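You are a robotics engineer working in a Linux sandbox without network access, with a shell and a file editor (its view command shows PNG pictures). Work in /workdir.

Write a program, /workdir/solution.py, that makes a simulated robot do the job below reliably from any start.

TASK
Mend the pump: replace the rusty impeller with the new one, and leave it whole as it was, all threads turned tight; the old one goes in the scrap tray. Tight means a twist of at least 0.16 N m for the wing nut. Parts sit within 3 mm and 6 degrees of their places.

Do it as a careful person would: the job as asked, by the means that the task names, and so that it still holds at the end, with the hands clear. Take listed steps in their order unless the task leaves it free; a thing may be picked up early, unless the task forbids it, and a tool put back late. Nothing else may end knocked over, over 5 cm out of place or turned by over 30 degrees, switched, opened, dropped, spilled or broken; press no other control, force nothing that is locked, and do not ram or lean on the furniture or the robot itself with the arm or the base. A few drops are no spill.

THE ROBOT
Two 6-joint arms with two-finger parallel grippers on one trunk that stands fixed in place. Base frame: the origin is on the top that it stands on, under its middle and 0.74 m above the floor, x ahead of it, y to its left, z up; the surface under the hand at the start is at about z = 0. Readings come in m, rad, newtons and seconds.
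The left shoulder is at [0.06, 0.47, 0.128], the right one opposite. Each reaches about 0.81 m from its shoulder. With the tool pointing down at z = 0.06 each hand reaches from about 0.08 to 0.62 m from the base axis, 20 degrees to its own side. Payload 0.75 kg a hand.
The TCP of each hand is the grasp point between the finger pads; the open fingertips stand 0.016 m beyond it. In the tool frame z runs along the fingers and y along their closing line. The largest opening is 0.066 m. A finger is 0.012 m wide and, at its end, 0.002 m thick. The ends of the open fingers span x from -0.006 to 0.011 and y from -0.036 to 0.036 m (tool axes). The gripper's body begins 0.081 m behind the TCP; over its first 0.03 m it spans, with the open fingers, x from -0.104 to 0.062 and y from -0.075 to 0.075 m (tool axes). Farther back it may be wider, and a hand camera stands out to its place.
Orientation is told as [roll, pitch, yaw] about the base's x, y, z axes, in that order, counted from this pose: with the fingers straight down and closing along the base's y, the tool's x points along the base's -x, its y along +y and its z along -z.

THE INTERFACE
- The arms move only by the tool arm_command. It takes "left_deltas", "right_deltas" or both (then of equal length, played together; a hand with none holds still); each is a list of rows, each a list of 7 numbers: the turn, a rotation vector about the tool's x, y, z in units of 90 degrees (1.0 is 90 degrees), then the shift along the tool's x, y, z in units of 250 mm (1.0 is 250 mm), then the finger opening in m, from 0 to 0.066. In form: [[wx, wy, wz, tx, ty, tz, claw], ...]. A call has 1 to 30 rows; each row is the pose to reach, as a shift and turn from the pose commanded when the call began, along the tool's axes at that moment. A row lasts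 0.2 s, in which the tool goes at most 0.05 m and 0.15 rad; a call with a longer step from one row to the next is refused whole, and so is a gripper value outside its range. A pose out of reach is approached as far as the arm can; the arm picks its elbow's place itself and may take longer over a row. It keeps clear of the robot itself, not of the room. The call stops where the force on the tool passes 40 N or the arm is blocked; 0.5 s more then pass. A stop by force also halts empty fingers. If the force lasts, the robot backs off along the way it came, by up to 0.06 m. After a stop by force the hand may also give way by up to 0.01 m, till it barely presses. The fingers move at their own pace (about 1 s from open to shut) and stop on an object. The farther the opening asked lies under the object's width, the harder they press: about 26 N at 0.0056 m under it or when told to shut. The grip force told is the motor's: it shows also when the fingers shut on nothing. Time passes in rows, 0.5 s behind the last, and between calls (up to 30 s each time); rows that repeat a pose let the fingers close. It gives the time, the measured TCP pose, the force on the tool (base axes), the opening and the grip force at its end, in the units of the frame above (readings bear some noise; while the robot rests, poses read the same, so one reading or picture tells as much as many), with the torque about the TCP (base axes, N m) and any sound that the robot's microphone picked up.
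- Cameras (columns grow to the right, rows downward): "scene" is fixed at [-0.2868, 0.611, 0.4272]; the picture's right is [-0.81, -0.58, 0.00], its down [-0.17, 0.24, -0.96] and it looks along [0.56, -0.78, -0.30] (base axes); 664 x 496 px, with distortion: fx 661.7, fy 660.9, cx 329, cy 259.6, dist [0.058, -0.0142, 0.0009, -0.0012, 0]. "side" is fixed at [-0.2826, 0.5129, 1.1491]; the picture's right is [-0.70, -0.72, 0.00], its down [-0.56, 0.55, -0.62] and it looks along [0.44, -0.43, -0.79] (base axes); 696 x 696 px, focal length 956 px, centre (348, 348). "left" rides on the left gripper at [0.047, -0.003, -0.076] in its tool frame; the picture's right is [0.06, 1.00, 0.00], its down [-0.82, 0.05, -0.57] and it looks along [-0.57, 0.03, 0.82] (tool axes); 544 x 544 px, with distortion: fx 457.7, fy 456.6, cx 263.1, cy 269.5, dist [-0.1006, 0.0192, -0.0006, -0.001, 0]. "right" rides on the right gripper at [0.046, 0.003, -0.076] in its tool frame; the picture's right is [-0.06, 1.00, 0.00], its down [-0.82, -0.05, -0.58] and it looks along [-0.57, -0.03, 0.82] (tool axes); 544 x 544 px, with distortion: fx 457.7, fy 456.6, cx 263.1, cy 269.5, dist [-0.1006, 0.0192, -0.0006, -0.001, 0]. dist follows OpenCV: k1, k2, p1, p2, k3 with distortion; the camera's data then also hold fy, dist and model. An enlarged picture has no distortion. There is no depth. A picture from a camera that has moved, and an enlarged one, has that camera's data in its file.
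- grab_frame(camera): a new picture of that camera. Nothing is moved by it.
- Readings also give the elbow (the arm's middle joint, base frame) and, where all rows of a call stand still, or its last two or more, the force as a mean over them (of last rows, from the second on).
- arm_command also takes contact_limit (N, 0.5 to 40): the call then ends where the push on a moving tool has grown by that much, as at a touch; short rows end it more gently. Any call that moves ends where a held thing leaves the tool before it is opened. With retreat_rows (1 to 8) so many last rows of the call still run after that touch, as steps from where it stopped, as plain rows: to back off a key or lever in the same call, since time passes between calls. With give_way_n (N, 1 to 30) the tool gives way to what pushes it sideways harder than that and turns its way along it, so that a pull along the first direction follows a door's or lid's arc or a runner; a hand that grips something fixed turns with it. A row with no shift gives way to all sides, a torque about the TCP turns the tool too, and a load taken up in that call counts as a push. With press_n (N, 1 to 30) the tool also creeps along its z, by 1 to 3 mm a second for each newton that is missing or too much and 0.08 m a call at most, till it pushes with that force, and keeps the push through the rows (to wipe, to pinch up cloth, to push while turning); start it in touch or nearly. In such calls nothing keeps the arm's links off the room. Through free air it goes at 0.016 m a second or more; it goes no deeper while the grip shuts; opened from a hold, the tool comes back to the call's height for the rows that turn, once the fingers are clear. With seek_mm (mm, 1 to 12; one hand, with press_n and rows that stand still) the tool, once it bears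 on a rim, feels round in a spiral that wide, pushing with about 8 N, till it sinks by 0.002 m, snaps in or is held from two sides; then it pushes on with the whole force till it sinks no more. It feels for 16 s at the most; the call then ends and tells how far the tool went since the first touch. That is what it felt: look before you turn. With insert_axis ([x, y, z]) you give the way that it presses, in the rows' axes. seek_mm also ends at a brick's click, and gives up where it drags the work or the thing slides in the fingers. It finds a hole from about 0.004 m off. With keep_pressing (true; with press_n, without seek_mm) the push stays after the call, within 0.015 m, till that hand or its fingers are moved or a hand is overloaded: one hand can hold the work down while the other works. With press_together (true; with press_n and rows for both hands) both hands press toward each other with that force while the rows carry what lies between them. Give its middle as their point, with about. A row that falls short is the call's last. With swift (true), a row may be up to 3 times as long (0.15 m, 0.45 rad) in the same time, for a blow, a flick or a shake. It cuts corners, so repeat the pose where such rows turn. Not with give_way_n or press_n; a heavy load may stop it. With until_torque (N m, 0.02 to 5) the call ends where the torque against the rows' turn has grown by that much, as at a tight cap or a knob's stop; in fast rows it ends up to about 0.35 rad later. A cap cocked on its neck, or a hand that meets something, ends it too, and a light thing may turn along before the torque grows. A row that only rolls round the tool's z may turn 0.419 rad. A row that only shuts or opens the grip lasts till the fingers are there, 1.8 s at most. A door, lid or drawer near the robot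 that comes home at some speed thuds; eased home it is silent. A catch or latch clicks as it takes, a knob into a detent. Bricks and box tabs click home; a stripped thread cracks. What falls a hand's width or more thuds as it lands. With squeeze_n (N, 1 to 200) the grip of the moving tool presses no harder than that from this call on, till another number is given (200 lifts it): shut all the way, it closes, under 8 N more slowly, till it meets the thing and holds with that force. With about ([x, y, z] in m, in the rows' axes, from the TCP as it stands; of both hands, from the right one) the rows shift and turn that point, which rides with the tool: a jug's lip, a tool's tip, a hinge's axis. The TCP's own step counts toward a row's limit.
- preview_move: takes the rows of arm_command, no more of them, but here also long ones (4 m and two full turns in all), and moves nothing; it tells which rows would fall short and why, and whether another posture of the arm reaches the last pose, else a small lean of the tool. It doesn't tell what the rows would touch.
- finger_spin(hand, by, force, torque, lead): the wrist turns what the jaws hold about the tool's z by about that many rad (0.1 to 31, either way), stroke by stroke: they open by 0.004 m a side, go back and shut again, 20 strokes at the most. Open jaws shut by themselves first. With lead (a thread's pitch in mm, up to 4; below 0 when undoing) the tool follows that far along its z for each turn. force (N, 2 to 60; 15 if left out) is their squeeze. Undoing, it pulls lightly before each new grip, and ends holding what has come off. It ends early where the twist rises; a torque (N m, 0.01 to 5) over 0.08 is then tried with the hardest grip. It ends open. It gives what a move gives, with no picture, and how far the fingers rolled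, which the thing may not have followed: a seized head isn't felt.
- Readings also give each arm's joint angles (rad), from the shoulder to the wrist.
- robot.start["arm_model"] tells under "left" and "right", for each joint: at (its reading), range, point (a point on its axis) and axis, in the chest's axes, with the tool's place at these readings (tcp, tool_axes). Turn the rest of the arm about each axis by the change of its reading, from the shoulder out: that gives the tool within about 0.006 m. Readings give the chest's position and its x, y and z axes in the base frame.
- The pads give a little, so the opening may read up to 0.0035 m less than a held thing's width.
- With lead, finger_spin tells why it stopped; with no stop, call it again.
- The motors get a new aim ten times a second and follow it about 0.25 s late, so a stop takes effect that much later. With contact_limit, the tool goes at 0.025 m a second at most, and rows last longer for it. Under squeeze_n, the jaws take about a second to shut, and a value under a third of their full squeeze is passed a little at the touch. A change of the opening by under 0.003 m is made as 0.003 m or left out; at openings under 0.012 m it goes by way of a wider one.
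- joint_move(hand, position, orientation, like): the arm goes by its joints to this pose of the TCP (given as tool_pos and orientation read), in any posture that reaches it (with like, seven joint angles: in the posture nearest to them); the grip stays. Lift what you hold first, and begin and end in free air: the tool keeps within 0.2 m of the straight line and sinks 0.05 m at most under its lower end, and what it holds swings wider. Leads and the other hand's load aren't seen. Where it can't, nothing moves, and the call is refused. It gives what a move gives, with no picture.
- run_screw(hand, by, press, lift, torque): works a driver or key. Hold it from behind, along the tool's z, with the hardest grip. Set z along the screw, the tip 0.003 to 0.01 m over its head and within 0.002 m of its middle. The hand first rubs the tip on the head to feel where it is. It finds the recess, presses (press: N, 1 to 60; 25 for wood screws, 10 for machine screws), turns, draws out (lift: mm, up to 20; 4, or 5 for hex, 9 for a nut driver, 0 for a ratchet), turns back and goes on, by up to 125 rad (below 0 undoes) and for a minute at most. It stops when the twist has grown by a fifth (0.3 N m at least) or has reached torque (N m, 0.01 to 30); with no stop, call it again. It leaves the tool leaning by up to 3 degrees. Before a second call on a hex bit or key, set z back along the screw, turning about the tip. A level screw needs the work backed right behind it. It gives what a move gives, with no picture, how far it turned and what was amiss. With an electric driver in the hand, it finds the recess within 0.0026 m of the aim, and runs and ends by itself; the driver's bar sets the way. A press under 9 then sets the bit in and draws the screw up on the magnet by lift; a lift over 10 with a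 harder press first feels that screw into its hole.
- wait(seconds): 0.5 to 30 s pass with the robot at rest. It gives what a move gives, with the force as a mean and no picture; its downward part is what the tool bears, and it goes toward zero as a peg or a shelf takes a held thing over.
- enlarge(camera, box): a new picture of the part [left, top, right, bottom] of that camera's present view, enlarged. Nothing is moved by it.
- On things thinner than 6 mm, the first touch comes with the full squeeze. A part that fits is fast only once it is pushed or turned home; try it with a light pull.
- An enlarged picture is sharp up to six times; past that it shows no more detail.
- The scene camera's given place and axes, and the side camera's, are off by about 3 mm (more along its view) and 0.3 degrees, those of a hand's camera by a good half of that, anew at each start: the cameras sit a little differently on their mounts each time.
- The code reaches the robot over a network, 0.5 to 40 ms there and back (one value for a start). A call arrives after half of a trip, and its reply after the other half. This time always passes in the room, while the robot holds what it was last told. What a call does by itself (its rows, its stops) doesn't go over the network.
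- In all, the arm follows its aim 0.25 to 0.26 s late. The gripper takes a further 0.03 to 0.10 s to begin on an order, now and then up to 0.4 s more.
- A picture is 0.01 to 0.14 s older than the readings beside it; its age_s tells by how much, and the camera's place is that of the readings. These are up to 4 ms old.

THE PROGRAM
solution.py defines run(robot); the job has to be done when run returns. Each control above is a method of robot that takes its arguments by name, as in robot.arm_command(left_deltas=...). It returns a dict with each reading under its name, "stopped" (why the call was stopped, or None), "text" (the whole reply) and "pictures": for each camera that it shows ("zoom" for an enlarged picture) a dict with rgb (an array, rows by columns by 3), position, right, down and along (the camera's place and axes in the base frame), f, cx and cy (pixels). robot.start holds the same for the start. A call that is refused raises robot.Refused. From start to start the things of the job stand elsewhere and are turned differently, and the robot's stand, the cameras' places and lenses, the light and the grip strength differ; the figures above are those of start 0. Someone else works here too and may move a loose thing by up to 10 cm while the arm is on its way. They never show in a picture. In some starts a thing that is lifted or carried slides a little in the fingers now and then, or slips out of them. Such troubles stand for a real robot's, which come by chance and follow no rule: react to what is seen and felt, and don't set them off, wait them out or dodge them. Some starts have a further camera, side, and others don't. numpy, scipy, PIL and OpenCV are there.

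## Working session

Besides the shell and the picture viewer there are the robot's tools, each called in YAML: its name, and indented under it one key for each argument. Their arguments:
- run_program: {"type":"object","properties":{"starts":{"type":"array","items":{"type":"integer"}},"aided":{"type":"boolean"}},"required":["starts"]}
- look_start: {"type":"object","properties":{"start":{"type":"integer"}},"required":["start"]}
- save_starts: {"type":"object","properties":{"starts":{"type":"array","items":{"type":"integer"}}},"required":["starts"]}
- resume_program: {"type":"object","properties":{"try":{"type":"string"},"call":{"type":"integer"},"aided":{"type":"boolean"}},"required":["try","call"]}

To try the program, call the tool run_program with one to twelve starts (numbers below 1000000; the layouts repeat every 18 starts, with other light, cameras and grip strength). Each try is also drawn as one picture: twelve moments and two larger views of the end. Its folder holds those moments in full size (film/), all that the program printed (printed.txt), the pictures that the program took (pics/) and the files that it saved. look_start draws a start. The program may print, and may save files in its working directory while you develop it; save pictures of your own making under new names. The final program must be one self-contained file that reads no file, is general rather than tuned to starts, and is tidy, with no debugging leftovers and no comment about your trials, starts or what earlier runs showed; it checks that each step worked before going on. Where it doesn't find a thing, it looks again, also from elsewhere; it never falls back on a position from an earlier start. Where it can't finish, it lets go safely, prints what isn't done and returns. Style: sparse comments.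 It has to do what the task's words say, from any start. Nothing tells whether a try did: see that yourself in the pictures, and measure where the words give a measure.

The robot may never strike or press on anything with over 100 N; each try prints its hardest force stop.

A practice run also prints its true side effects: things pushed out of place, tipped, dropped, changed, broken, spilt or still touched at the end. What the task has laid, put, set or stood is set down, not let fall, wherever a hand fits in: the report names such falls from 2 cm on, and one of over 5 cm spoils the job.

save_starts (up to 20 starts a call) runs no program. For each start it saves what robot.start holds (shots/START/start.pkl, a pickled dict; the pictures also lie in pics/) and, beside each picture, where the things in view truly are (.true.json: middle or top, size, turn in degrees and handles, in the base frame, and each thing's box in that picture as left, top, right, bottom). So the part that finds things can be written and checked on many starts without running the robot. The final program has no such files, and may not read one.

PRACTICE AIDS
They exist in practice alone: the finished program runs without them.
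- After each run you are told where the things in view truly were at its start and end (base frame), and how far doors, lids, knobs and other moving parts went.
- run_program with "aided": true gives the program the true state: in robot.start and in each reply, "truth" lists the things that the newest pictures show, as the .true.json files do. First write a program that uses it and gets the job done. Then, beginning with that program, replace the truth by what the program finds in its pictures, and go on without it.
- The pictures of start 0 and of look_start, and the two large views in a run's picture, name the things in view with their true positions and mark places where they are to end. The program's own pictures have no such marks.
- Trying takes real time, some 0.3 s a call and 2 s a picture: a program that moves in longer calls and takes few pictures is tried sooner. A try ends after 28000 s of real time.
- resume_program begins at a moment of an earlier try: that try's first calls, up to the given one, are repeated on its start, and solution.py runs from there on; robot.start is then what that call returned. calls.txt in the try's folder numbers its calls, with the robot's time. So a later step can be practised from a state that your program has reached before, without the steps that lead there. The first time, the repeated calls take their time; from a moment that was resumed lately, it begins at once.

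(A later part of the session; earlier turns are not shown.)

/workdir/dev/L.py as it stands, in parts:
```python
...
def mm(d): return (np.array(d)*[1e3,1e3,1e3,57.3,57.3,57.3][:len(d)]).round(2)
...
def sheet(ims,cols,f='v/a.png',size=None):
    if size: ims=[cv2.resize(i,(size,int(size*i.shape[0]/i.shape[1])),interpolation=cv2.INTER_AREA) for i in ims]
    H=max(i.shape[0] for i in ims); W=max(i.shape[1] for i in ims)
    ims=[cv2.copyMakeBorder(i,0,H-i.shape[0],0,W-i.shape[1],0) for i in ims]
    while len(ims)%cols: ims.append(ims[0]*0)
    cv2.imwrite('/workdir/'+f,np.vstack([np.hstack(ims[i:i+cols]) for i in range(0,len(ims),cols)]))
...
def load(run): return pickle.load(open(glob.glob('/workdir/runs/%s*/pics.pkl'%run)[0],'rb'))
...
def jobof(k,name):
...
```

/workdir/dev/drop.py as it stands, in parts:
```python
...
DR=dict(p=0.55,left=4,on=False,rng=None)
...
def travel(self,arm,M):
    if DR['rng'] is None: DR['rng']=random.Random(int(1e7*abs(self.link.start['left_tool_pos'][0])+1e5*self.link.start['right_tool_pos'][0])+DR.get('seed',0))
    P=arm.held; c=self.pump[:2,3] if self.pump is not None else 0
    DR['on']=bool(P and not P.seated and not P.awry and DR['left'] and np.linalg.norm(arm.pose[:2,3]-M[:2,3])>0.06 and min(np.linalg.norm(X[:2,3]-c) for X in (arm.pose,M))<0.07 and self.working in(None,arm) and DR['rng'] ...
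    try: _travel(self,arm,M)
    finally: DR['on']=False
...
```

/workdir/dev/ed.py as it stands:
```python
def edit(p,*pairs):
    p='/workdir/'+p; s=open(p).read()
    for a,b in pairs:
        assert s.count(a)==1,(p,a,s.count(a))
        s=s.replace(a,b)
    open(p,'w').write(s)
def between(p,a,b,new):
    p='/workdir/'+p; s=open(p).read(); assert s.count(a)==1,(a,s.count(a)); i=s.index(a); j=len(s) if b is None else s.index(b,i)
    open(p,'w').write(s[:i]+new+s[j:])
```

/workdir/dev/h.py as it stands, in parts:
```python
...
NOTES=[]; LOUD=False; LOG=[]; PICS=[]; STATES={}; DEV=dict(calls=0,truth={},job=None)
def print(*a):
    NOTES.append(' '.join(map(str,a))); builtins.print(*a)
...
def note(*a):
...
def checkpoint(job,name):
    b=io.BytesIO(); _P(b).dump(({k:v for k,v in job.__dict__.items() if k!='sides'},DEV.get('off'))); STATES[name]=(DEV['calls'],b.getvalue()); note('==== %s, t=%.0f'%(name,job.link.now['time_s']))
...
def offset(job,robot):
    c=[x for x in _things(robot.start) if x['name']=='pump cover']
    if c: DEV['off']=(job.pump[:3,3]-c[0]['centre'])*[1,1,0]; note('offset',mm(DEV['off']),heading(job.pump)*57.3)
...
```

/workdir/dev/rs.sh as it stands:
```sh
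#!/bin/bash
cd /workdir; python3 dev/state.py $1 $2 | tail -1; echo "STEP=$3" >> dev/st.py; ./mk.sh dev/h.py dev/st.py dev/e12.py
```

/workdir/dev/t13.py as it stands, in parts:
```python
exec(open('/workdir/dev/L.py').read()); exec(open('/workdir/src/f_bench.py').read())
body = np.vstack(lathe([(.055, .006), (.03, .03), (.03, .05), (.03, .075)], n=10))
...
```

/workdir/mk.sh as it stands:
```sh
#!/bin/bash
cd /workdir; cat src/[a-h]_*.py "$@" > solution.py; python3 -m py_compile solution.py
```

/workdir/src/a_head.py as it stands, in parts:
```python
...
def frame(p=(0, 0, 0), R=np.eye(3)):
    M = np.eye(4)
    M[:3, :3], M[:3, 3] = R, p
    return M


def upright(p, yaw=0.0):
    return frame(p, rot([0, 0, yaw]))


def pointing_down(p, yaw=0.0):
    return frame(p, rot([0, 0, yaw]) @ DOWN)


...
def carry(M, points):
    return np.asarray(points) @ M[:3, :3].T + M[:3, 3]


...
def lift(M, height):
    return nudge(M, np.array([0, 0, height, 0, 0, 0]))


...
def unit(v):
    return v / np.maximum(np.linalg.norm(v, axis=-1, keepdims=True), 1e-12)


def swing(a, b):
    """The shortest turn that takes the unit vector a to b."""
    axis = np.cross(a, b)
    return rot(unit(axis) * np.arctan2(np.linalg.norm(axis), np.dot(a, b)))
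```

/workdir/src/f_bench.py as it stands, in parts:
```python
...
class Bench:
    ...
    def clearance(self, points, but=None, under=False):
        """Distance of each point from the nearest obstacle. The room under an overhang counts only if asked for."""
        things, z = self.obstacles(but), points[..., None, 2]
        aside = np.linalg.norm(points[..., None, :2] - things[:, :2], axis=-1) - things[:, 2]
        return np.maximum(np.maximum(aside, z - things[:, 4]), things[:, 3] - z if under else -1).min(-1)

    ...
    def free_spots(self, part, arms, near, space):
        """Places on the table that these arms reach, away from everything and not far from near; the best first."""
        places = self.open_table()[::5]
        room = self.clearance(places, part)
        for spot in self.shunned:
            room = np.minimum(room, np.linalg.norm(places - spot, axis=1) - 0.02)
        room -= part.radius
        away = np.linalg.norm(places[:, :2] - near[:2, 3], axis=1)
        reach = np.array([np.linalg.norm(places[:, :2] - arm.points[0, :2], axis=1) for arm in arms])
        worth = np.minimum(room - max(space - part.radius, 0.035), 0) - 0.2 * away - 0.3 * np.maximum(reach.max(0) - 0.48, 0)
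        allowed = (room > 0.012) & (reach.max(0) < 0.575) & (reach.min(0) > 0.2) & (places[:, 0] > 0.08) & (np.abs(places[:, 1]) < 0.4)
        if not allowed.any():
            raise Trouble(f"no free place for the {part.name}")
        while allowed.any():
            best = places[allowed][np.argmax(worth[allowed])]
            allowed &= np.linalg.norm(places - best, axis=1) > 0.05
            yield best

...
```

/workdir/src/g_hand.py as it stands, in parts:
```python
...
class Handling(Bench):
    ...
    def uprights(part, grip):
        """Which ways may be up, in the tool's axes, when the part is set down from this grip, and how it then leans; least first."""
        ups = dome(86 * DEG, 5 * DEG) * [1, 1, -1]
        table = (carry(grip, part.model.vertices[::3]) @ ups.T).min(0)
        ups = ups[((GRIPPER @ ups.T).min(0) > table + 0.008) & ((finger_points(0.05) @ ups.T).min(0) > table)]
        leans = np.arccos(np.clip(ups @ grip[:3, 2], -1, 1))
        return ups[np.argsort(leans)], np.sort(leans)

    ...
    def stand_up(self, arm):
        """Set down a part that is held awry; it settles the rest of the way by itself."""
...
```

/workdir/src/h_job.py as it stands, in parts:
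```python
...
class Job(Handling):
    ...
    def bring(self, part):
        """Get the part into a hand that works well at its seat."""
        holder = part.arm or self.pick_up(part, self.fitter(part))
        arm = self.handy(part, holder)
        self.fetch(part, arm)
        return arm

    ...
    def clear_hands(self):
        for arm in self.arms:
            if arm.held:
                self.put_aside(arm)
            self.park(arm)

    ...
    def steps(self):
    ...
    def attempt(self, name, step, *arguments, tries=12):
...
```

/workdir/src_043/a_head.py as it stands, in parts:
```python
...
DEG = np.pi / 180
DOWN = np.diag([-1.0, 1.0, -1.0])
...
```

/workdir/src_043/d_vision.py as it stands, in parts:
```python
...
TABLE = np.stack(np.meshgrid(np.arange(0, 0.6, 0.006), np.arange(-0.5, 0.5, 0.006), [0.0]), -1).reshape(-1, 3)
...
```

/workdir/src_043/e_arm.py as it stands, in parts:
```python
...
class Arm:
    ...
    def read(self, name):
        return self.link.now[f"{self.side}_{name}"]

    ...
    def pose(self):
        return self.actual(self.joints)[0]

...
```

```bash
cd /workdir && cat > dev/t19.py <<'E'
exec(open('/workdir/dev/L.py').read())
ims=[]
for run,cp in (('044_start12','t415'),('044_start17','t520')):
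    L,k=load(run); job=jobof(k,cp); print(job.shunned,[(p.name,mm(p.pose[:3,3]),p.fallen) for p in job.parts],job.leaflet[:3,3])
    c=job.clearance(TABLE); ok=np.isin(np.arange(len(TABLE)),[i for i,_ in enumerate(TABLE)])
    im=(np.clip(c.reshape(-1,100)/0.12,0,1)*255).astype('u1'); im=cv2.applyColorMap(im,cv2.COLORMAP_JET); im[c.reshape(-1,100)<0]=0
    ims.append(cv2.resize(im,None,fx=4,fy=4,interpolation=0)[::-1])
sheet(ims,2)
E
python3 dev/t19.py
```

```text
[array([0.114, 0.082, 0.   ]), array([0.36 , 0.172, 0.   ]), array([ 0.24, -0.11,  0.  ]), array([0.294, 0.346, 0.   ])] [('left wing nut', array([135.8 , -55.32,   0.  ]), False), ('right wing nut', array([343.15, -84.96,   0.  ]), False), ('cover', array([274.05, 171.51, 134.81]), True), ('rusty impeller', array([257.67,  45.39,  80.  ]), False), ('new impeller', array([ 329.99, -187.79,   -0.06]), False), ('scrap tray', array([205.99, 207.74,   0.18]), False)] [0.45  0.148 0.   ]
[array([ 0.144, -0.104,  0.   ])] [('left wing nut', array([ 83.83, 163.98,   0.  ]), False), ('right wing nut', array([227.77, -90.64,   0.  ]), False), ('cover', array([294.27, 406.02,   0.  ]), False), ('rusty impeller', array([164.38, 281.71,   4.88]), False), ('new impeller', array([167.15,  49.95, 113.03]), True), ('scrap tray', array([162.96, 283.65,   0.85]), False)] [0.294 0.07  0.   ]
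```

View /workdir/v/a.png

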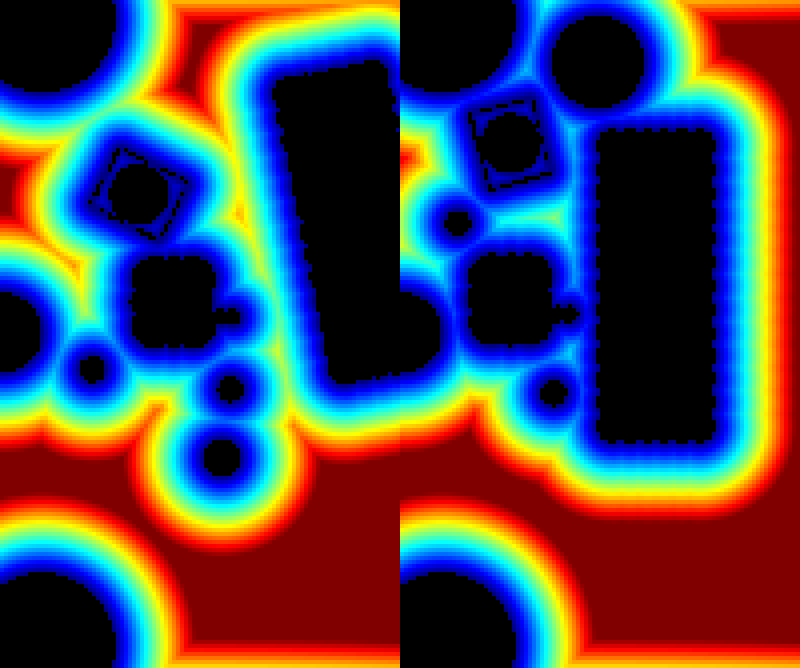

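```bash
cd /workdir && python3 - <<'E'
import sys; sys.path.insert(0,'dev')
from ed import *
edit('src/f_bench.py',('''        room = self.clearance(places, part)
        for spot in self.shunned:
            room = np.minimum(room, np.linalg.norm(places - spot, axis=1) - 0.02)
        room -= part.radius
''','''        places = places[(places[:, 0] > 0.08) & (np.abs(places[:, 1]) < 0.45)]
        room = self.clearance(places, part) - part.radius
'''),
(''' & (places[:, 0] > 0.08) & (np.abs(places[:, 1]) < 0.4)
''','''
'''),
('''        allowed = (room > 0.012)''','''        for spot in self.shunned:
            worth -= 0.1 * (np.linalg.norm(places - spot, axis=1) < part.radius + 0.035)
        allowed = (room > 0.012)'''))
E
python3 dev/t18.py | tail -12; dev/rs.sh 044_start8 t343 3
```

```text
   travel [172.44  36.76 199.96] [ 0.  0. -1.]
  t 0.7
   plan 1.0901005531832109 left 0.018000000000000002 0.032 [-0.02 -0.46 -0.89] 14.99996692042537
   travel [492.64 416.65  53.47] [-0.579 -0.406 -0.707]
  t 2.3
044_start12 430 cover [118.3  235.63  35.09] 140
   drag cover left [-41.57  17.22   0.  ] [ 0.  0. -1.]
   travel [100.62 208.6  125.99] [ 0.  0. -1.]
  t 0.7
   plan 1.8268110086945288 left 0.007 0.021 [ 0.76  0.33 -0.56] 25.13882614766124
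   travel [297.99 409.97  69.93] [-0.484  0.766 -0.423]
  t 1.5
resume at 343
```

```bash
cd /workdir && python3 - <<'E'
import sys; sys.path.insert(0,'dev')
from ed import *
between('src/g_hand.py','''        part = arm.held
        ups, leans = self.uprights(part, part.grip)
''','    def stand_up(','''        part, poses = arm.held, []
        ups, leans = self.uprights(part, part.grip)
        stands = leans[0] < part.steady
        costs = (4 * leans if stands else np.abs(leans - 100 * DEG)) + ups[:, 2]
        spots = list(itertools.islice(self.free_spots(part, [arm], arm.pose, 0.11), 6))
        for i, (rank, spot), yaw in itertools.product(np.argsort(costs)[:60:3], enumerate(spots), np.arange(-120, 121, 20) * DEG):
            M = upright((0, 0, 0), arm.middle + yaw) @ frame(R=swing(DOWN @ ups[i], Z) @ DOWN)
            outward = unit(spot[:2] - arm.points[0, :2])
            if stands or unit((M @ part.grip)[:2, 2]) @ outward < -0.85:
                points = carry(M @ part.grip, part.model.vertices)
                M[:3, 3] = spot - [*points.mean(0)[:2], points[:, 2].min()]
                poses.append((costs[i] + 0.1 * rank + 0.1 * abs(yaw) - M[:2, 2] @ outward, M))
        return [M for _, M in sorted(poses, key=lambda pose: pose[0])]

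''')
E
python3 dev/t18.py | grep -A2 -E 'plan|start'| grep -v drag;  dev/rs.sh 044_start8 t343 3
```

```text
044_start8 241 left wing nut [144.41 215.03  13.5 ] 121
   travel [150.01 216.55  85.27] [ 0.  0. -1.]
--
   plan 3.3740176651961375 left 0.0385 0.0525 [-0.01  0.01 -1.  ] 64.99994270429116
   travel [140.72 170.15  39.01] [ 0.067  0.25  -0.966]
  t 1.6
044_start8 354 left wing nut [135.21 222.74   7.65] 90
   travel [146.12 222.24  81.08] [ 0.  0. -1.]
--
   plan 0.6983410479338441 left 0.0385 0.0525 [-0.31  0.13 -0.94] 15.000048076934759
   travel [110.41 199.59  48.18] [ 0.579 -0.579 -0.574]
  t 1.7
044_start9 366 right wing nut [318.78 -31.99  11.28] 120
   travel [312.22 -51.36  81.27] [ 0.     0.259 -0.966]
--
   no plan
044_start9 187 left wing nut [64.47 78.95 22.77] 179
   travel [ 84.69 102.39  77.55] [-0.312 -0.391 -0.866]
--
   plan 4.509959273757973 left 0.016800000000000002 0.0308 [-0.44 -0.26 -0.86] 94.99999999996886
   travel [ 86.23 160.03  54.36] [-0.005  0.259 -0.966]
  t 2.0
044_start17 527 new impeller [170.82  31.87 107.1 ] 87
   travel [172.44  36.76 199.96] [ 0.  0. -1.]
--
   plan 1.0901005531832109 left 0.018000000000000002 0.032 [-0.02 -0.46 -0.89] 14.99996692042537
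   travel [534.71 427.93  53.47] [-0.062  0.704 -0.707]
  t 2.5
044_start12 430 cover [118.3  235.63  35.09] 140
   travel [100.62 208.6  125.99] [ 0.  0. -1.]
--
   plan 1.8268110086945288 left 0.007 0.021 [ 0.76  0.33 -0.56] 25.13882614766124
   travel [ 96.53 153.58  91.14] [-0.067 -0.763 -0.643]
  t 1.8
resume at 343
```

resume_program:
  try: "044_start8"
  call: 343
  aided: true

```text
start 8: the program ran to its end; ended at 602 s after 67 calls; force stops 0; side effects: none; picture: runs/045_start8/film.png
truly, at the start (base frame, m): new impeller middle [0.298, -0.086, 0.014], turned 179.0 degrees; pump cover middle [0.31, 0.047, 0.109], turned -90.0 degrees; wing nut middle [0.31, 0.105, 0.113], turned -90.0 degrees; wing nut middle [0.31, -0.011, 0.113], turned -90.0 degrees; rusty impeller middle [0.31, 0.047, 0.094], turned -90.0 degrees; scrap top [0.406, 0.245, 0.004], turned -117.0 degrees; scrap tray middle [0.406, 0.245, 0.014], turned -117.0 degrees; pump leaflet middle [0.602, 0.105, 0.133], turned -89.0 degrees
truly, at the end (base frame, m): new impeller middle [0.298, -0.086, 0.014], turned 179.0 degrees; pump cover middle [0.31, 0.047, 0.109], turned -90.0 degrees; wing nut middle [0.161, 0.084, 0.011], turned 30.0 degrees; wing nut middle [0.31, -0.011, 0.113], turned -90.0 degrees; scrap top [0.406, 0.245, 0.004], turned -117.0 degrees; scrap tray middle [0.406, 0.245, 0.014], turned -117.0 degrees; pump leaflet middle [0.602, 0.105, 0.133], turned -89.0 degrees
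```

```bash
cd /workdir && cat > dev/nutdrop.py <<'E'
DR['left']=0
@guarded
def run(robot):
    job=DEV['job']=Job(robot); S=job.steps(); which=int(robot.start['left_tool_pos'][0]*1e4)%2
    for i in (0,1,2,3+which):
        if not job.attempt(*S[i]): print('FAILED',S[i][0]); return
        if i==0: offset(job,robot)
    nut=job.nuts[which]; DR['p']=9; out=[]
    global print
    loud=print; print=lambda *a: note(*a)
    for k in range(5):
        checkpoint(job,'d%d'%k); c0=DEV['calls']; n0=len(NOTES)
        try:
            arm=job.bring(nut); DR['left']=1
            job.travel(arm,lift(pointing_down(nut.seat[:3,3],arm.middle),0.034))
        except Trouble as e: note(str(e))
        DR['left']=0
        ok=job.attempt('recover',job.recover) and job.attempt('nut',job.take_off,nut,job.undo,tries=8)
        txt=NOTES[n0:]; tilt=[l.split('tilt')[1].split()[0] for l in txt if 'anyhow' in l and 'tilt' in l][:1]
        out.append('%d-%d %s tilt%s plans%d drags%d troubles%d'%(c0,DEV['calls'],'ok' if ok else 'FAIL',tilt,sum('] plan' in l for l in txt),sum('] drag' in l for l in txt),sum('While' in l for l in txt)))
        if not ok: break
    print=loud; print('; '.join(out)); job.clear_hands()
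E
./mk.sh dev/h.py dev/drop.py dev/nutdrop.py
```

```text
  File "solution.py", line 1876
    global print
    ^^^^^^^^^^^^
SyntaxError: name 'print' is used prior to global declaration
```

run_program:
  starts: [0,2,4,6,9,10,12,14,15,17]
  aided: true

```text
start 0: the program crashed; ended at 0 s after 0 calls; force stops 0; side effects: none; picture: runs/046_start0/film.png
truly, at the start (base frame, m): new impeller middle [0.186, -0.137, 0.014], turned 3.0 degrees; pump cover middle [0.31, -0.003, 0.109], turned -90.0 degrees; wing nut middle [0.31, 0.055, 0.113], turned -90.0 degrees; wing nut middle [0.31, -0.061, 0.113], turned -90.0 degrees; rusty impeller middle [0.31, -0.003, 0.094], turned -90.0 degrees; scrap top [0.271, 0.153, 0.004], turned 179.0 degrees; scrap tray middle [0.271, 0.153, 0.014], turned 179.0 degrees; pump leaflet middle [0.614, -0.097, 0.133], turned -93.0 degrees
truly, at the end (base frame, m): new impeller middle [0.186, -0.137, 0.014], turned 3.0 degrees; pump cover middle [0.31, -0.003, 0.109], turned -90.0 degrees; wing nut middle [0.31, 0.055, 0.113], turned -90.0 degrees; wing nut middle [0.31, -0.061, 0.113], turned -90.0 degrees; rusty impeller middle [0.31, -0.003, 0.094], turned -90.0 degrees; scrap top [0.271, 0.153, 0.004], turned 179.0 degrees; scrap tray middle [0.271, 0.153, 0.014], turned 179.0 degrees; pump leaflet middle [0.614, -0.097, 0.133], turned -93.0 degrees
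Traceback (most recent call last):
  File "solution.py", line 1876
    global print
    ^^^^^^^^^^^^
SyntaxError: name 'print' is used prior to global declaration

start 2: the program crashed; ended at 0 s after 0 calls; force stops 0; side effects: none; picture: runs/046_start2/film.png
truly, at the start (base frame, m): new impeller middle [0.282, -0.158, 0.014], turned 107.0 degrees; pump cover middle [0.26, -0.053, 0.109], turned -90.0 degrees; wing nut middle [0.26, 0.005, 0.113], turned -90.0 degrees; wing nut middle [0.26, -0.111, 0.113], turned -90.0 degrees; rusty impeller middle [0.26, -0.053, 0.094], turned -90.0 degrees; scrap top [0.171, 0.138, 0.004], turned -105.0 degrees; scrap tray middle [0.171, 0.138, 0.014], turned -105.0 degrees; pump leaflet middle [0.477, -0.063, 0.133], turned -101.0 degrees
truly, at the end (base frame, m): new impeller middle [0.282, -0.158, 0.014], turned 107.0 degrees; pump cover middle [0.26, -0.053, 0.109], turned -90.0 degrees; wing nut middle [0.26, 0.005, 0.113], turned -90.0 degrees; wing nut middle [0.26, -0.111, 0.113], turned -90.0 degrees; rusty impeller middle [0.26, -0.053, 0.094], turned -90.0 degrees; scrap top [0.171, 0.138, 0.004], turned -105.0 degrees; scrap tray middle [0.171, 0.138, 0.014], turned -105.0 degrees; pump leaflet middle [0.477, -0.063, 0.133], turned -101.0 degrees
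Traceback (most recent call last):
  File "solution.py", line 1876
    global print
    ^^^^^^^^^^^^
SyntaxError: name 'print' is used prior to global declaration

start 4: the program crashed; ended at 0 s after 0 calls; force stops 0; side effects: none; picture: runs/046_start4/film.png
truly, at the start (base frame, m): new impeller middle [0.199, -0.182, 0.014], turned -134.0 degrees; pump cover middle [0.31, -0.053, 0.109], turned -90.0 degrees; wing nut middle [0.31, 0.005, 0.113], turned -90.0 degrees; wing nut middle [0.31, -0.111, 0.113], turned -90.0 degrees; rusty impeller middle [0.31, -0.053, 0.094], turned -90.0 degrees; scrap top [0.384, 0.069, 0.004], turned -2.0 degrees; scrap tray middle [0.384, 0.069, 0.014], turned -2.0 degrees; pump leaflet middle [0.591, 0.037, 0.133], turned -94.0 degrees
truly, at the end (base frame, m): new impeller middle [0.199, -0.182, 0.014], turned -134.0 degrees; pump cover middle [0.31, -0.053, 0.109], turned -90.0 degrees; wing nut middle [0.31, 0.005, 0.113], turned -90.0 degrees; wing nut middle [0.31, -0.111, 0.113], turned -90.0 degrees; rusty impeller middle [0.31, -0.053, 0.094], turned -90.0 degrees; scrap top [0.384, 0.069, 0.004], turned -2.0 degrees; scrap tray middle [0.384, 0.069, 0.014], turned -2.0 degrees; pump leaflet middle [0.591, 0.037, 0.133], turned -94.0 degrees
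Traceback (most recent call last):
  File "solution.py", line 1876
    global print
    ^^^^^^^^^^^^
SyntaxError: name 'print' is used prior to global declaration

start 6: the program crashed; ended at 0 s after 0 calls; force stops 0; side effects: none; picture: runs/046_start6/film.png
truly, at the start (base frame, m): new impeller middle [0.426, -0.166, 0.014], turned 174.0 degrees; pump cover middle [0.26, 0.047, 0.109], turned -90.0 degrees; wing nut middle [0.26, 0.105, 0.113], turned -90.0 degrees; wing nut middle [0.26, -0.011, 0.113], turned -90.0 degrees; rusty impeller middle [0.26, 0.047, 0.094], turned -90.0 degrees; scrap top [0.261, 0.18, 0.004], turned 156.0 degrees; scrap tray middle [0.261, 0.18, 0.014], turned 156.0 degrees; pump leaflet middle [0.48, 0.173, 0.133], turned -81.0 degrees
truly, at the end (base frame, m): new impeller middle [0.426, -0.166, 0.014], turned 174.0 degrees; pump cover middle [0.26, 0.047, 0.109], turned -90.0 degrees; wing nut middle [0.26, 0.105, 0.113], turned -90.0 degrees; wing nut middle [0.26, -0.011, 0.113], turned -90.0 degrees; rusty impeller middle [0.26, 0.047, 0.094], turned -90.0 degrees; scrap top [0.261, 0.18, 0.004], turned 156.0 degrees; scrap tray middle [0.261, 0.18, 0.014], turned 156.0 degrees; pump leaflet middle [0.48, 0.173, 0.133], turned -81.0 degrees
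Traceback (most recent call last):
  File "solution.py", line 1876
    global print
    ^^^^^^^^^^^^
SyntaxError: name 'print' is used prior to global declaration

start 9: the program crashed; ended at 0 s after 0 calls; force stops 0; side effects: none; picture: runs/046_start9/film.png
truly, at the start (base frame, m): new impeller middle [0.17, 0.108, 0.014], turned -170.0 degrees; pump cover middle [0.26, 0.047, 0.109], turned -90.0 degrees; wing nut middle [0.26, 0.105, 0.113], turned -90.0 degrees; wing nut middle [0.26, -0.011, 0.113], turned -90.0 degrees; scrap top [0.232, 0.259, 0.004], turned -109.0 degrees; scrap tray middle [0.232, 0.259, 0.014], turned -109.0 degrees; pump leaflet middle [0.509, 0.116, 0.133], turned -81.0 degrees
truly, at the end (base frame, m): new impeller middle [0.17, 0.108, 0.014], turned -170.0 degrees; pump cover middle [0.26, 0.047, 0.109], turned -90.0 degrees; wing nut middle [0.26, 0.105, 0.113], turned -90.0 degrees; wing nut middle [0.26, -0.011, 0.113], turned -90.0 degrees; scrap top [0.232, 0.259, 0.004], turned -109.0 degrees; scrap tray middle [0.232, 0.259, 0.014], turned -109.0 degrees; pump leaflet middle [0.509, 0.116, 0.133], turned -81.0 degrees
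Traceback (most recent call last):
  File "solution.py", line 1876
    global print
    ^^^^^^^^^^^^
SyntaxError: name 'print' is used prior to global declaration

start 10: the program crashed; ended at 0 s after 0 calls; force stops 0; side effects: none; picture: runs/046_start10/film.png
truly, at the start (base frame, m): new impeller middle [0.27, -0.074, 0.014], turned -132.0 degrees; pump cover middle [0.26, 0.047, 0.109], turned -90.0 degrees; wing nut middle [0.26, 0.105, 0.113], turned -90.0 degrees; wing nut middle [0.26, -0.011, 0.113], turned -90.0 degrees; rusty impeller middle [0.26, 0.047, 0.094], turned -90.0 degrees; scrap top [0.326, 0.185, 0.004], turned -75.0 degrees; scrap tray middle [0.326, 0.185, 0.014], turned -75.0 degrees; pump leaflet middle [0.551, -0.066, 0.133], turned -94.0 degrees
truly, at the end (base frame, m): new impeller middle [0.27, -0.074, 0.014], turned -132.0 degrees; pump cover middle [0.26, 0.047, 0.109], turned -90.0 degrees; wing nut middle [0.26, 0.105, 0.113], turned -90.0 degrees; wing nut middle [0.26, -0.011, 0.113], turned -90.0 degrees; rusty impeller middle [0.26, 0.047, 0.094], turned -90.0 degrees; scrap top [0.326, 0.185, 0.004], turned -75.0 degrees; scrap tray middle [0.326, 0.185, 0.014], turned -75.0 degrees; pump leaflet middle [0.551, -0.066, 0.133], turned -94.0 degrees
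Traceback (most recent call last):
  File "solution.py", line 1876
    global print
    ^^^^^^^^^^^^
SyntaxError: name 'print' is used prior to global declaration

start 12: the program crashed; ended at 0 s after 0 calls; force stops 0; side effects: none; picture: runs/046_start12/film.png
truly, at the start (base frame, m): new impeller middle [0.332, -0.186, 0.014], turned -106.0 degrees; pump cover middle [0.26, 0.047, 0.109], turned -90.0 degrees; wing nut middle [0.26, 0.105, 0.113], turned -90.0 degrees; wing nut middle [0.26, -0.011, 0.113], turned -90.0 degrees; rusty impeller middle [0.26, 0.047, 0.094], turned -90.0 degrees; scrap top [0.21, 0.21, 0.004], turned 153.0 degrees; pump leaflet middle [0.524, 0.171, 0.133], turned -80.0 degrees; scrap tray middle [0.21, 0.21, 0.014], turned 153.0 degrees
truly, at the end (base frame, m): new impeller middle [0.332, -0.186, 0.014], turned -106.0 degrees; pump cover middle [0.26, 0.047, 0.109], turned -90.0 degrees; wing nut middle [0.26, 0.105, 0.113], turned -90.0 degrees; wing nut middle [0.26, -0.011, 0.113], turned -90.0 degrees; rusty impeller middle [0.26, 0.047, 0.094], turned -90.0 degrees; scrap top [0.21, 0.21, 0.004], turned 153.0 degrees; pump leaflet middle [0.524, 0.171, 0.133], turned -80.0 degrees; scrap tray middle [0.21, 0.21, 0.014], turned 153.0 degrees
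Traceback (most recent call last):
  File "solution.py", line 1876
    global print
    ^^^^^^^^^^^^
SyntaxError: name 'print' is used prior to global declaration

start 14: the program crashed; ended at 0 s after 0 calls; force stops 0; side effects: none; picture: runs/046_start14/film.png
truly, at the start (base frame, m): new impeller middle [0.171, -0.005, 0.014], turned 34.0 degrees; pump cover middle [0.26, -0.053, 0.109], turned -90.0 degrees; wing nut middle [0.26, 0.005, 0.113], turned -90.0 degrees; wing nut middle [0.26, -0.111, 0.113], turned -90.0 degrees; scrap top [0.242, 0.119, 0.004], turned -101.0 degrees; scrap tray middle [0.242, 0.119, 0.014], turned -101.0 degrees; pump leaflet middle [0.537, 0.045, 0.133], turned -89.0 degrees
truly, at the end (base frame, m): new impeller middle [0.171, -0.005, 0.014], turned 34.0 degrees; pump cover middle [0.26, -0.053, 0.109], turned -90.0 degrees; wing nut middle [0.26, 0.005, 0.113], turned -90.0 degrees; wing nut middle [0.26, -0.111, 0.113], turned -90.0 degrees; scrap top [0.242, 0.119, 0.004], turned -101.0 degrees; scrap tray middle [0.242, 0.119, 0.014], turned -101.0 degrees; pump leaflet middle [0.537, 0.045, 0.133], turned -89.0 degrees
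Traceback (most recent call last):
  File "solution.py", line 1876
    global print
    ^^^^^^^^^^^^
SyntaxError: name 'print' is used prior to global declaration

start 15: the program crashed; ended at 0 s after 0 calls; force stops 0; side effects: none; picture: runs/046_start15/film.png
truly, at the start (base frame, m): new impeller middle [0.351, -0.184, 0.014], turned 114.0 degrees; pump cover middle [0.31, -0.003, 0.109], turned -90.0 degrees; wing nut middle [0.31, 0.055, 0.113], turned -90.0 degrees; wing nut middle [0.31, -0.061, 0.113], turned -90.0 degrees; rusty impeller middle [0.31, -0.003, 0.094], turned -90.0 degrees; scrap top [0.273, 0.158, 0.004], turned -138.0 degrees; scrap tray middle [0.273, 0.158, 0.014], turned -138.0 degrees; pump leaflet middle [0.543, -0.042, 0.133], turned -91.0 degrees
truly, at the end (base frame, m): new impeller middle [0.351, -0.184, 0.014], turned 114.0 degrees; pump cover middle [0.31, -0.003, 0.109], turned -90.0 degrees; wing nut middle [0.31, 0.055, 0.113], turned -90.0 degrees; wing nut middle [0.31, -0.061, 0.113], turned -90.0 degrees; rusty impeller middle [0.31, -0.003, 0.094], turned -90.0 degrees; scrap top [0.273, 0.158, 0.004], turned -138.0 degrees; scrap tray middle [0.273, 0.158, 0.014], turned -138.0 degrees; pump leaflet middle [0.543, -0.042, 0.133], turned -91.0 degrees
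Traceback (most recent call last):
  File "solution.py", line 1876
    global print
    ^^^^^^^^^^^^
SyntaxError: name 'print' is used prior to global declaration

start 17: the program crashed; ended at 0 s after 0 calls; force stops 0; side effects: none; picture: runs/046_start17/film.png
truly, at the start (base frame, m): new impeller middle [0.202, -0.237, 0.014], turned -44.0 degrees; pump cover middle [0.16, 0.047, 0.109], turned -90.0 degrees; wing nut middle [0.16, 0.105, 0.113], turned -90.0 degrees; wing nut middle [0.16, -0.011, 0.113], turned -90.0 degrees; rusty impeller middle [0.16, 0.047, 0.094], turned -90.0 degrees; scrap top [0.164, 0.281, 0.004], turned -76.0 degrees; pump leaflet middle [0.383, 0.071, 0.133], turned -90.0 degrees; scrap tray middle [0.164, 0.281, 0.014], turned -76.0 degrees
truly, at the end (base frame, m): new impeller middle [0.202, -0.237, 0.014], turned -44.0 degrees; pump cover middle [0.16, 0.047, 0.109], turned -90.0 degrees; wing nut middle [0.16, 0.105, 0.113], turned -90.0 degrees; wing nut middle [0.16, -0.011, 0.113], turned -90.0 degrees; rusty impeller middle [0.16, 0.047, 0.094], turned -90.0 degrees; scrap top [0.164, 0.281, 0.004], turned -76.0 degrees; pump leaflet middle [0.383, 0.071, 0.133], turned -90.0 degrees; scrap tray middle [0.164, 0.281, 0.014], turned -76.0 degrees
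Traceback (most recent call last):
  File "solution.py", line 1876
    global print
    ^^^^^^^^^^^^
SyntaxError: name 'print' is used prior to global declaration
```

```bash
cd /workdir && sed -i '/^    global print$/d; s/^def run(robot):$/def run(robot):\n    global print/' dev/nutdrop.py && ./mk.sh dev/h.py dev/drop.py dev/nutdrop.py && python3 -c "import solution; print('ok')"
```

```text
ok
```

run_program:
  starts: [0,2,4,6,9,10,12,14,15,17]
  aided: true

```text
start 0: the program ran to its end; ended at 1933 s after 924 calls; force stops 0; side effects: none; picture: runs/047_start0/film.png
truly, at the start (base frame, m): new impeller middle [0.186, -0.137, 0.014], turned 3.0 degrees; pump cover middle [0.31, -0.003, 0.109], turned -90.0 degrees; wing nut middle [0.31, 0.055, 0.113], turned -90.0 degrees; wing nut middle [0.31, -0.061, 0.113], turned -90.0 degrees; rusty impeller middle [0.31, -0.003, 0.094], turned -90.0 degrees; scrap top [0.271, 0.153, 0.004], turned 179.0 degrees; scrap tray middle [0.271, 0.153, 0.014], turned 179.0 degrees; pump leaflet middle [0.614, -0.097, 0.133], turned -93.0 degrees
truly, at the end (base frame, m): new impeller middle [0.186, -0.137, 0.014], turned 3.0 degrees; pump cover middle [0.31, -0.003, 0.109], turned -90.0 degrees; wing nut middle [0.166, 0.073, 0.008], turned 3.0 degrees; wing nut middle [0.31, -0.061, 0.113], turned -90.0 degrees; scrap top [0.271, 0.153, 0.004], turned 179.0 degrees; scrap tray middle [0.271, 0.153, 0.014], turned 179.0 degrees
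136-471 ok tilt['0'] plans9 drags3 troubles2; 471-600 ok tilt['0'] plans2 drags0 troubles0; 600-922 FAIL tilt['90'] plans7 drags0 troubles8

start 2: the program ran to its end; ended at 401 s after 222 calls; force stops 0; side effects: none; picture: runs/047_start2/film.png
truly, at the start (base frame, m): new impeller middle [0.282, -0.158, 0.014], turned 107.0 degrees; pump cover middle [0.26, -0.053, 0.109], turned -90.0 degrees; wing nut middle [0.26, 0.005, 0.113], turned -90.0 degrees; wing nut middle [0.26, -0.111, 0.113], turned -90.0 degrees; rusty impeller middle [0.26, -0.053, 0.094], turned -90.0 degrees; scrap top [0.171, 0.138, 0.004], turned -105.0 degrees; scrap tray middle [0.171, 0.138, 0.014], turned -105.0 degrees; pump leaflet middle [0.477, -0.063, 0.133], turned -101.0 degrees
truly, at the end (base frame, m): new impeller middle [0.282, -0.158, 0.014], turned 107.0 degrees; pump cover middle [0.26, -0.053, 0.109], turned -90.0 degrees; wing nut middle [0.26, 0.005, 0.113], turned -90.0 degrees; wing nut middle [0.354, -0.123, 0.009], turned -9.0 degrees; scrap top [0.171, 0.138, 0.004], turned -105.0 degrees; scrap tray middle [0.171, 0.138, 0.014], turned -105.0 degrees; tool battery middle [0.28, 0.74, 0.168], turned -90.0 degrees; pump leaflet middle [0.477, -0.063, 0.133], turned -101.0 degrees
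145-220 FAIL tilt['0'] plans0 drags0 troubles8

start 4: the program ran to its end; ended at 3118 s after 1312 calls; force stops 0; side effects: none; picture: runs/047_start4/film.png
truly, at the start (base frame, m): new impeller middle [0.199, -0.182, 0.014], turned -134.0 degrees; pump cover middle [0.31, -0.053, 0.109], turned -90.0 degrees; wing nut middle [0.31, 0.005, 0.113], turned -90.0 degrees; wing nut middle [0.31, -0.111, 0.113], turned -90.0 degrees; rusty impeller middle [0.31, -0.053, 0.094], turned -90.0 degrees; scrap top [0.384, 0.069, 0.004], turned -2.0 degrees; scrap tray middle [0.384, 0.069, 0.014], turned -2.0 degrees; pump leaflet middle [0.591, 0.037, 0.133], turned -94.0 degrees
truly, at the end (base frame, m): new impeller middle [0.199, -0.182, 0.014], turned -134.0 degrees; pump cover middle [0.31, -0.053, 0.109], turned -90.0 degrees; wing nut middle [0.31, 0.005, 0.113], turned -90.0 degrees; wing nut middle [0.088, -0.018, 0.008], turned 67.0 degrees; tool battery middle [0.33, 0.74, 0.168], turned -90.0 degrees; scrap tray middle [0.384, 0.069, 0.014], turned -2.0 degrees
139-209 ok tilt['0'] plans1 drags0 troubles0; 209-503 ok tilt['120'] plans5 drags8 troubles3; 503-693 ok tilt['120'] plans5 drags1 troubles1; 693-758 ok tilt['0'] plans1 drags0 troubles0; 758-1310 FAIL tilt['0'] plans1 drags0 troubles8

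start 6: the program ran to its end; ended at 883 s after 501 calls; force stops 1, the hardest at 40 N; side effects: cp nut is still touched; picture: runs/047_start6/film.png
truly, at the start (base frame, m): new impeller middle [0.426, -0.166, 0.014], turned 174.0 degrees; pump cover middle [0.26, 0.047, 0.109], turned -90.0 degrees; wing nut middle [0.26, 0.105, 0.113], turned -90.0 degrees; wing nut middle [0.26, -0.011, 0.113], turned -90.0 degrees; rusty impeller middle [0.26, 0.047, 0.094], turned -90.0 degrees; scrap top [0.261, 0.18, 0.004], turned 156.0 degrees; scrap tray middle [0.261, 0.18, 0.014], turned 156.0 degrees; pump leaflet middle [0.48, 0.173, 0.133], turned -81.0 degrees
truly, at the end (base frame, m): new impeller middle [0.426, -0.166, 0.014], turned 174.0 degrees; pump cover middle [0.26, 0.047, 0.109], turned -90.0 degrees; wing nut middle [0.26, 0.105, 0.113], turned -91.0 degrees; wing nut middle [0.331, -0.086, 0.05], turned 88.0 degrees; rusty impeller middle [0.26, 0.047, 0.094], turned -90.0 degrees; scrap top [0.261, 0.18, 0.004], turned 156.0 degrees; scrap tray middle [0.261, 0.18, 0.014], turned 156.0 degrees; pump leaflet middle [0.48, 0.173, 0.133], turned -81.0 degrees
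141-271 ok tilt['0'] plans1 drags0 troubles1; 271-399 ok tilt['90'] plans2 drags1 troubles2; 399-488 FAIL tilt['90'] plans2 drags0 troubles8
[492] STOP stopped in row 6 (right hand): the force on the tool passed its limit 
Traceback (most recent call last):
  File "solution.py", line 1842, in run
    try: f(robot)
         ~^^^^^^^
  File "solution.py", line 1889, in run
    print=loud; print('; '.join(out)); job.clear_hands()
                                       ~~~~~~~~~~~~~~~^^
  File "solution.py", line 1733, in clear_hands
    self.put_aside(arm)
    ~~~~~~~~~~~~~~^^^^^
  File "solution.py", line 1227, in put_aside
    self.set_down(arm, self.hover(arm, spot, 0.025)[0])
    ~~~~~~~~~~~~~^^^^^^^^^^^^^^^^^^^^^^^^^^^^^^^^^^^^^^
  File "solution.py", line 1220, in set_down
    raise Trouble(f"something lies under the {part.name}")
<run_path>.Trouble: something lies under the right wing nut

start 9: the program ran to its end; ended at 859 s after 444 calls; force stops 0; side effects: none; picture: runs/047_start9/film.png
truly, at the start (base frame, m): new impeller middle [0.17, 0.108, 0.014], turned -170.0 degrees; pump cover middle [0.26, 0.047, 0.109], turned -90.0 degrees; wing nut middle [0.26, 0.105, 0.113], turned -90.0 degrees; wing nut middle [0.26, -0.011, 0.113], turned -90.0 degrees; scrap top [0.232, 0.259, 0.004], turned -109.0 degrees; scrap tray middle [0.232, 0.259, 0.014], turned -109.0 degrees; pump leaflet middle [0.509, 0.116, 0.133], turned -81.0 degrees
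truly, at the end (base frame, m): new impeller middle [0.17, 0.108, 0.014], turned -170.0 degrees; pump cover middle [0.26, 0.047, 0.109], turned -90.0 degrees; wing nut middle [0.26, 0.105, 0.113], turned -90.0 degrees; wing nut middle [0.248, -0.033, 0.008], turned -90.0 degrees; rusty impeller middle [0.26, 0.047, 0.094], turned -90.0 degrees; scrap top [0.232, 0.259, 0.004], turned -109.0 degrees; scrap tray middle [0.232, 0.259, 0.014], turned -109.0 degrees; pump leaflet middle [0.509, 0.116, 0.133], turned -81.0 degrees
140-169 ok tilt[] plans0 drags0 troubles0; 169-321 ok tilt['0'] plans2 drags0 troubles2; 321-442 FAIL tilt['0'] plans1 drags8 troubles8

start 10: the program ran to its end; ended at 927 s after 570 calls; force stops 0; side effects: none; picture: runs/047_start10/film.png
truly, at the start (base frame, m): new impeller middle [0.27, -0.074, 0.014], turned -132.0 degrees; pump cover middle [0.26, 0.047, 0.109], turned -90.0 degrees; wing nut middle [0.26, 0.105, 0.113], turned -90.0 degrees; wing nut middle [0.26, -0.011, 0.113], turned -90.0 degrees; rusty impeller middle [0.26, 0.047, 0.094], turned -90.0 degrees; scrap top [0.326, 0.185, 0.004], turned -75.0 degrees; scrap tray middle [0.326, 0.185, 0.014], turned -75.0 degrees; pump leaflet middle [0.551, -0.066, 0.133], turned -94.0 degrees
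truly, at the end (base frame, m): new impeller middle [0.27, -0.074, 0.014], turned -132.0 degrees; pump cover middle [0.26, 0.047, 0.109], turned -90.0 degrees; wing nut middle [0.114, 0.104, 0.011], turned -45.0 degrees; wing nut middle [0.26, -0.011, 0.113], turned -90.0 degrees; scrap top [0.326, 0.185, 0.004], turned -75.0 degrees; scrap tray middle [0.326, 0.185, 0.014], turned -75.0 degrees
141-258 ok tilt['0'] plans1 drags3 troubles0; 258-299 ok tilt['0'] plans0 drags0 troubles0; 299-408 ok tilt['0'] plans2 drags0 troubles0; 408-455 ok tilt['0'] plans0 drags0 troubles0; 455-568 ok tilt['0'] plans3 drags0 troubles1

start 12: the program ran to its end; ended at 862 s after 420 calls; force stops 1, the hardest at 40 N; side effects: cp nut is still touched; picture: runs/047_start12/film.png
truly, at the start (base frame, m): new impeller middle [0.332, -0.186, 0.014], turned -106.0 degrees; pump cover middle [0.26, 0.047, 0.109], turned -90.0 degrees; wing nut middle [0.26, 0.105, 0.113], turned -90.0 degrees; wing nut middle [0.26, -0.011, 0.113], turned -90.0 degrees; rusty impeller middle [0.26, 0.047, 0.094], turned -90.0 degrees; scrap top [0.21, 0.21, 0.004], turned 153.0 degrees; pump leaflet middle [0.524, 0.171, 0.133], turned -80.0 degrees; scrap tray middle [0.21, 0.21, 0.014], turned 153.0 degrees
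truly, at the end (base frame, m): new impeller middle [0.332, -0.186, 0.014], turned -106.0 degrees; pump cover middle [0.26, 0.047, 0.109], turned -90.0 degrees; wing nut middle [0.26, 0.105, 0.113], turned -90.0 degrees; wing nut middle [0.262, -0.287, 0.052], turned -13.0 degrees; rusty impeller middle [0.26, 0.047, 0.094], turned -90.0 degrees; scrap top [0.21, 0.21, 0.004], turned 153.0 degrees; scrap tray middle [0.21, 0.21, 0.014], turned 153.0 degrees; pump leaflet middle [0.524, 0.171, 0.133], turned -80.0 degrees
153-352 ok tilt['0'] plans2 drags2 troubles2; 352-416 FAIL tilt['0'] plans1 drags0 troubles8
[419] STOP stopped in row 10 (right hand): the force on the tool passed its limit
Traceback (most recent call last):
  File "solution.py", line 1842, in run
    try: f(robot)
         ~^^^^^^^
  File "solution.py", line 1889, in run
    print=loud; print('; '.join(out)); job.clear_hands()
                                       ~~~~~~~~~~~~~~~^^
  File "solution.py", line 1733, in clear_hands
    self.put_aside(arm)
    ~~~~~~~~~~~~~~^^^^^
  File "solution.py", line 1227, in put_aside
    self.set_down(arm, self.hover(arm, spot, 0.025)[0])
                       ~~~~~~~~~~^^^^^^^^^^^^^^^^^^
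  File "solution.py", line 1208, in hover
    self.travel(arm, lift(pose @ inv(part.grip), rise))
    ~~~~~~~~~~~^^^^^^^^^^^^^^^^^^^^^^^^^^^^^^^^^^^^^^^^
  File "solution.py", line 1854, in travel
    try: _travel(self,arm,M)
         ~~~~~~~^^^^^^^^^^^^
  File "solution.py", line 904, in travel
    raise Trouble(f"the {arm.side} arm was stopped on its way")
<run_path>.Trouble: the right arm was stopped on its way

start 14: the program ran to its end; ended at 945 s after 416 calls; force stops 0; side effects: none; picture: runs/047_start14/film.png
truly, at the start (base frame, m): new impeller middle [0.171, -0.005, 0.014], turned 34.0 degrees; pump cover middle [0.26, -0.053, 0.109], turned -90.0 degrees; wing nut middle [0.26, 0.005, 0.113], turned -90.0 degrees; wing nut middle [0.26, -0.111, 0.113], turned -90.0 degrees; scrap top [0.242, 0.119, 0.004], turned -101.0 degrees; scrap tray middle [0.242, 0.119, 0.014], turned -101.0 degrees; pump leaflet middle [0.537, 0.045, 0.133], turned -89.0 degrees
truly, at the end (base frame, m): new impeller middle [0.171, -0.005, 0.014], turned 34.0 degrees; pump cover middle [0.26, -0.053, 0.109], turned -90.0 degrees; wing nut middle [0.26, 0.005, 0.113], turned -90.0 degrees; wing nut middle [0.26, -0.111, 0.12], turned -73.0 degrees; scrap top [0.242, 0.119, 0.004], turned -101.0 degrees; scrap tray middle [0.242, 0.119, 0.014], turned -101.0 degrees
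139-414 FAIL tilt['0'] plans6 drags1 troubles8

start 15: the program ran to its end; ended at 1722 s after 846 calls; force stops 0; side effects: none; picture: runs/047_start15/film.png
truly, at the start (base frame, m): new impeller middle [0.351, -0.184, 0.014], turned 114.0 degrees; pump cover middle [0.31, -0.003, 0.109], turned -90.0 degrees; wing nut middle [0.31, 0.055, 0.113], turned -90.0 degrees; wing nut middle [0.31, -0.061, 0.113], turned -90.0 degrees; rusty impeller middle [0.31, -0.003, 0.094], turned -90.0 degrees; scrap top [0.273, 0.158, 0.004], turned -138.0 degrees; scrap tray middle [0.273, 0.158, 0.014], turned -138.0 degrees; pump leaflet middle [0.543, -0.042, 0.133], turned -91.0 degrees
truly, at the end (base frame, m): new impeller middle [0.351, -0.184, 0.014], turned 114.0 degrees; pump cover middle [0.31, -0.003, 0.109], turned -90.0 degrees; wing nut middle [0.159, -0.026, 0.011], turned -14.0 degrees; wing nut middle [0.31, -0.061, 0.113], turned -90.0 degrees; scrap top [0.258, 0.167, 0.004], turned -135.0 degrees; scrap tray middle [0.258, 0.167, 0.014], turned -135.0 degrees
147-374 ok tilt['0'] plans4 drags3 troubles2; 374-471 ok tilt['0'] plans1 drags1 troubles1; 471-605 ok tilt['0'] plans2 drags0 troubles1; 605-666 ok tilt['0'] plans1 drags0 troubles0; 666-844 ok tilt['0'] plans1 drags1 troubles1

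start 17: the program ran to its end; ended at 1125 s after 590 calls; force stops 0; side effects: none; picture: runs/047_start17/film.png
truly, at the start (base frame, m): new impeller middle [0.202, -0.237, 0.014], turned -44.0 degrees; pump cover middle [0.16, 0.047, 0.109], turned -90.0 degrees; wing nut middle [0.16, 0.105, 0.113], turned -90.0 degrees; wing nut middle [0.16, -0.011, 0.113], turned -90.0 degrees; rusty impeller middle [0.16, 0.047, 0.094], turned -90.0 degrees; scrap top [0.164, 0.281, 0.004], turned -76.0 degrees; pump leaflet middle [0.383, 0.071, 0.133], turned -90.0 degrees; scrap tray middle [0.164, 0.281, 0.014], turned -76.0 degrees
truly, at the end (base frame, m): new impeller middle [0.202, -0.237, 0.014], turned -44.0 degrees; pump cover middle [0.16, 0.047, 0.109], turned -90.0 degrees; wing nut middle [0.16, 0.105, 0.113], turned -90.0 degrees; wing nut middle [0.139, -0.106, 0.011], turned -105.0 degrees; rusty impeller middle [0.16, 0.047, 0.094], turned -90.0 degrees; scrap top [0.164, 0.281, 0.004], turned -76.0 degrees; scrap tray middle [0.164, 0.281, 0.014], turned -76.0 degrees; pump leaflet middle [0.383, 0.071, 0.133], turned -90.0 degrees
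142-215 ok tilt['0'] plans1 drags0 troubles0; 215-239 ok tilt[] plans0 drags0 troubles0; 239-381 ok tilt['0'] plans1 drags0 troubles1; 381-432 ok tilt['0'] plans0 drags0 troubles0; 432-588 ok tilt['0'] plans2 drags4 troubles1
```

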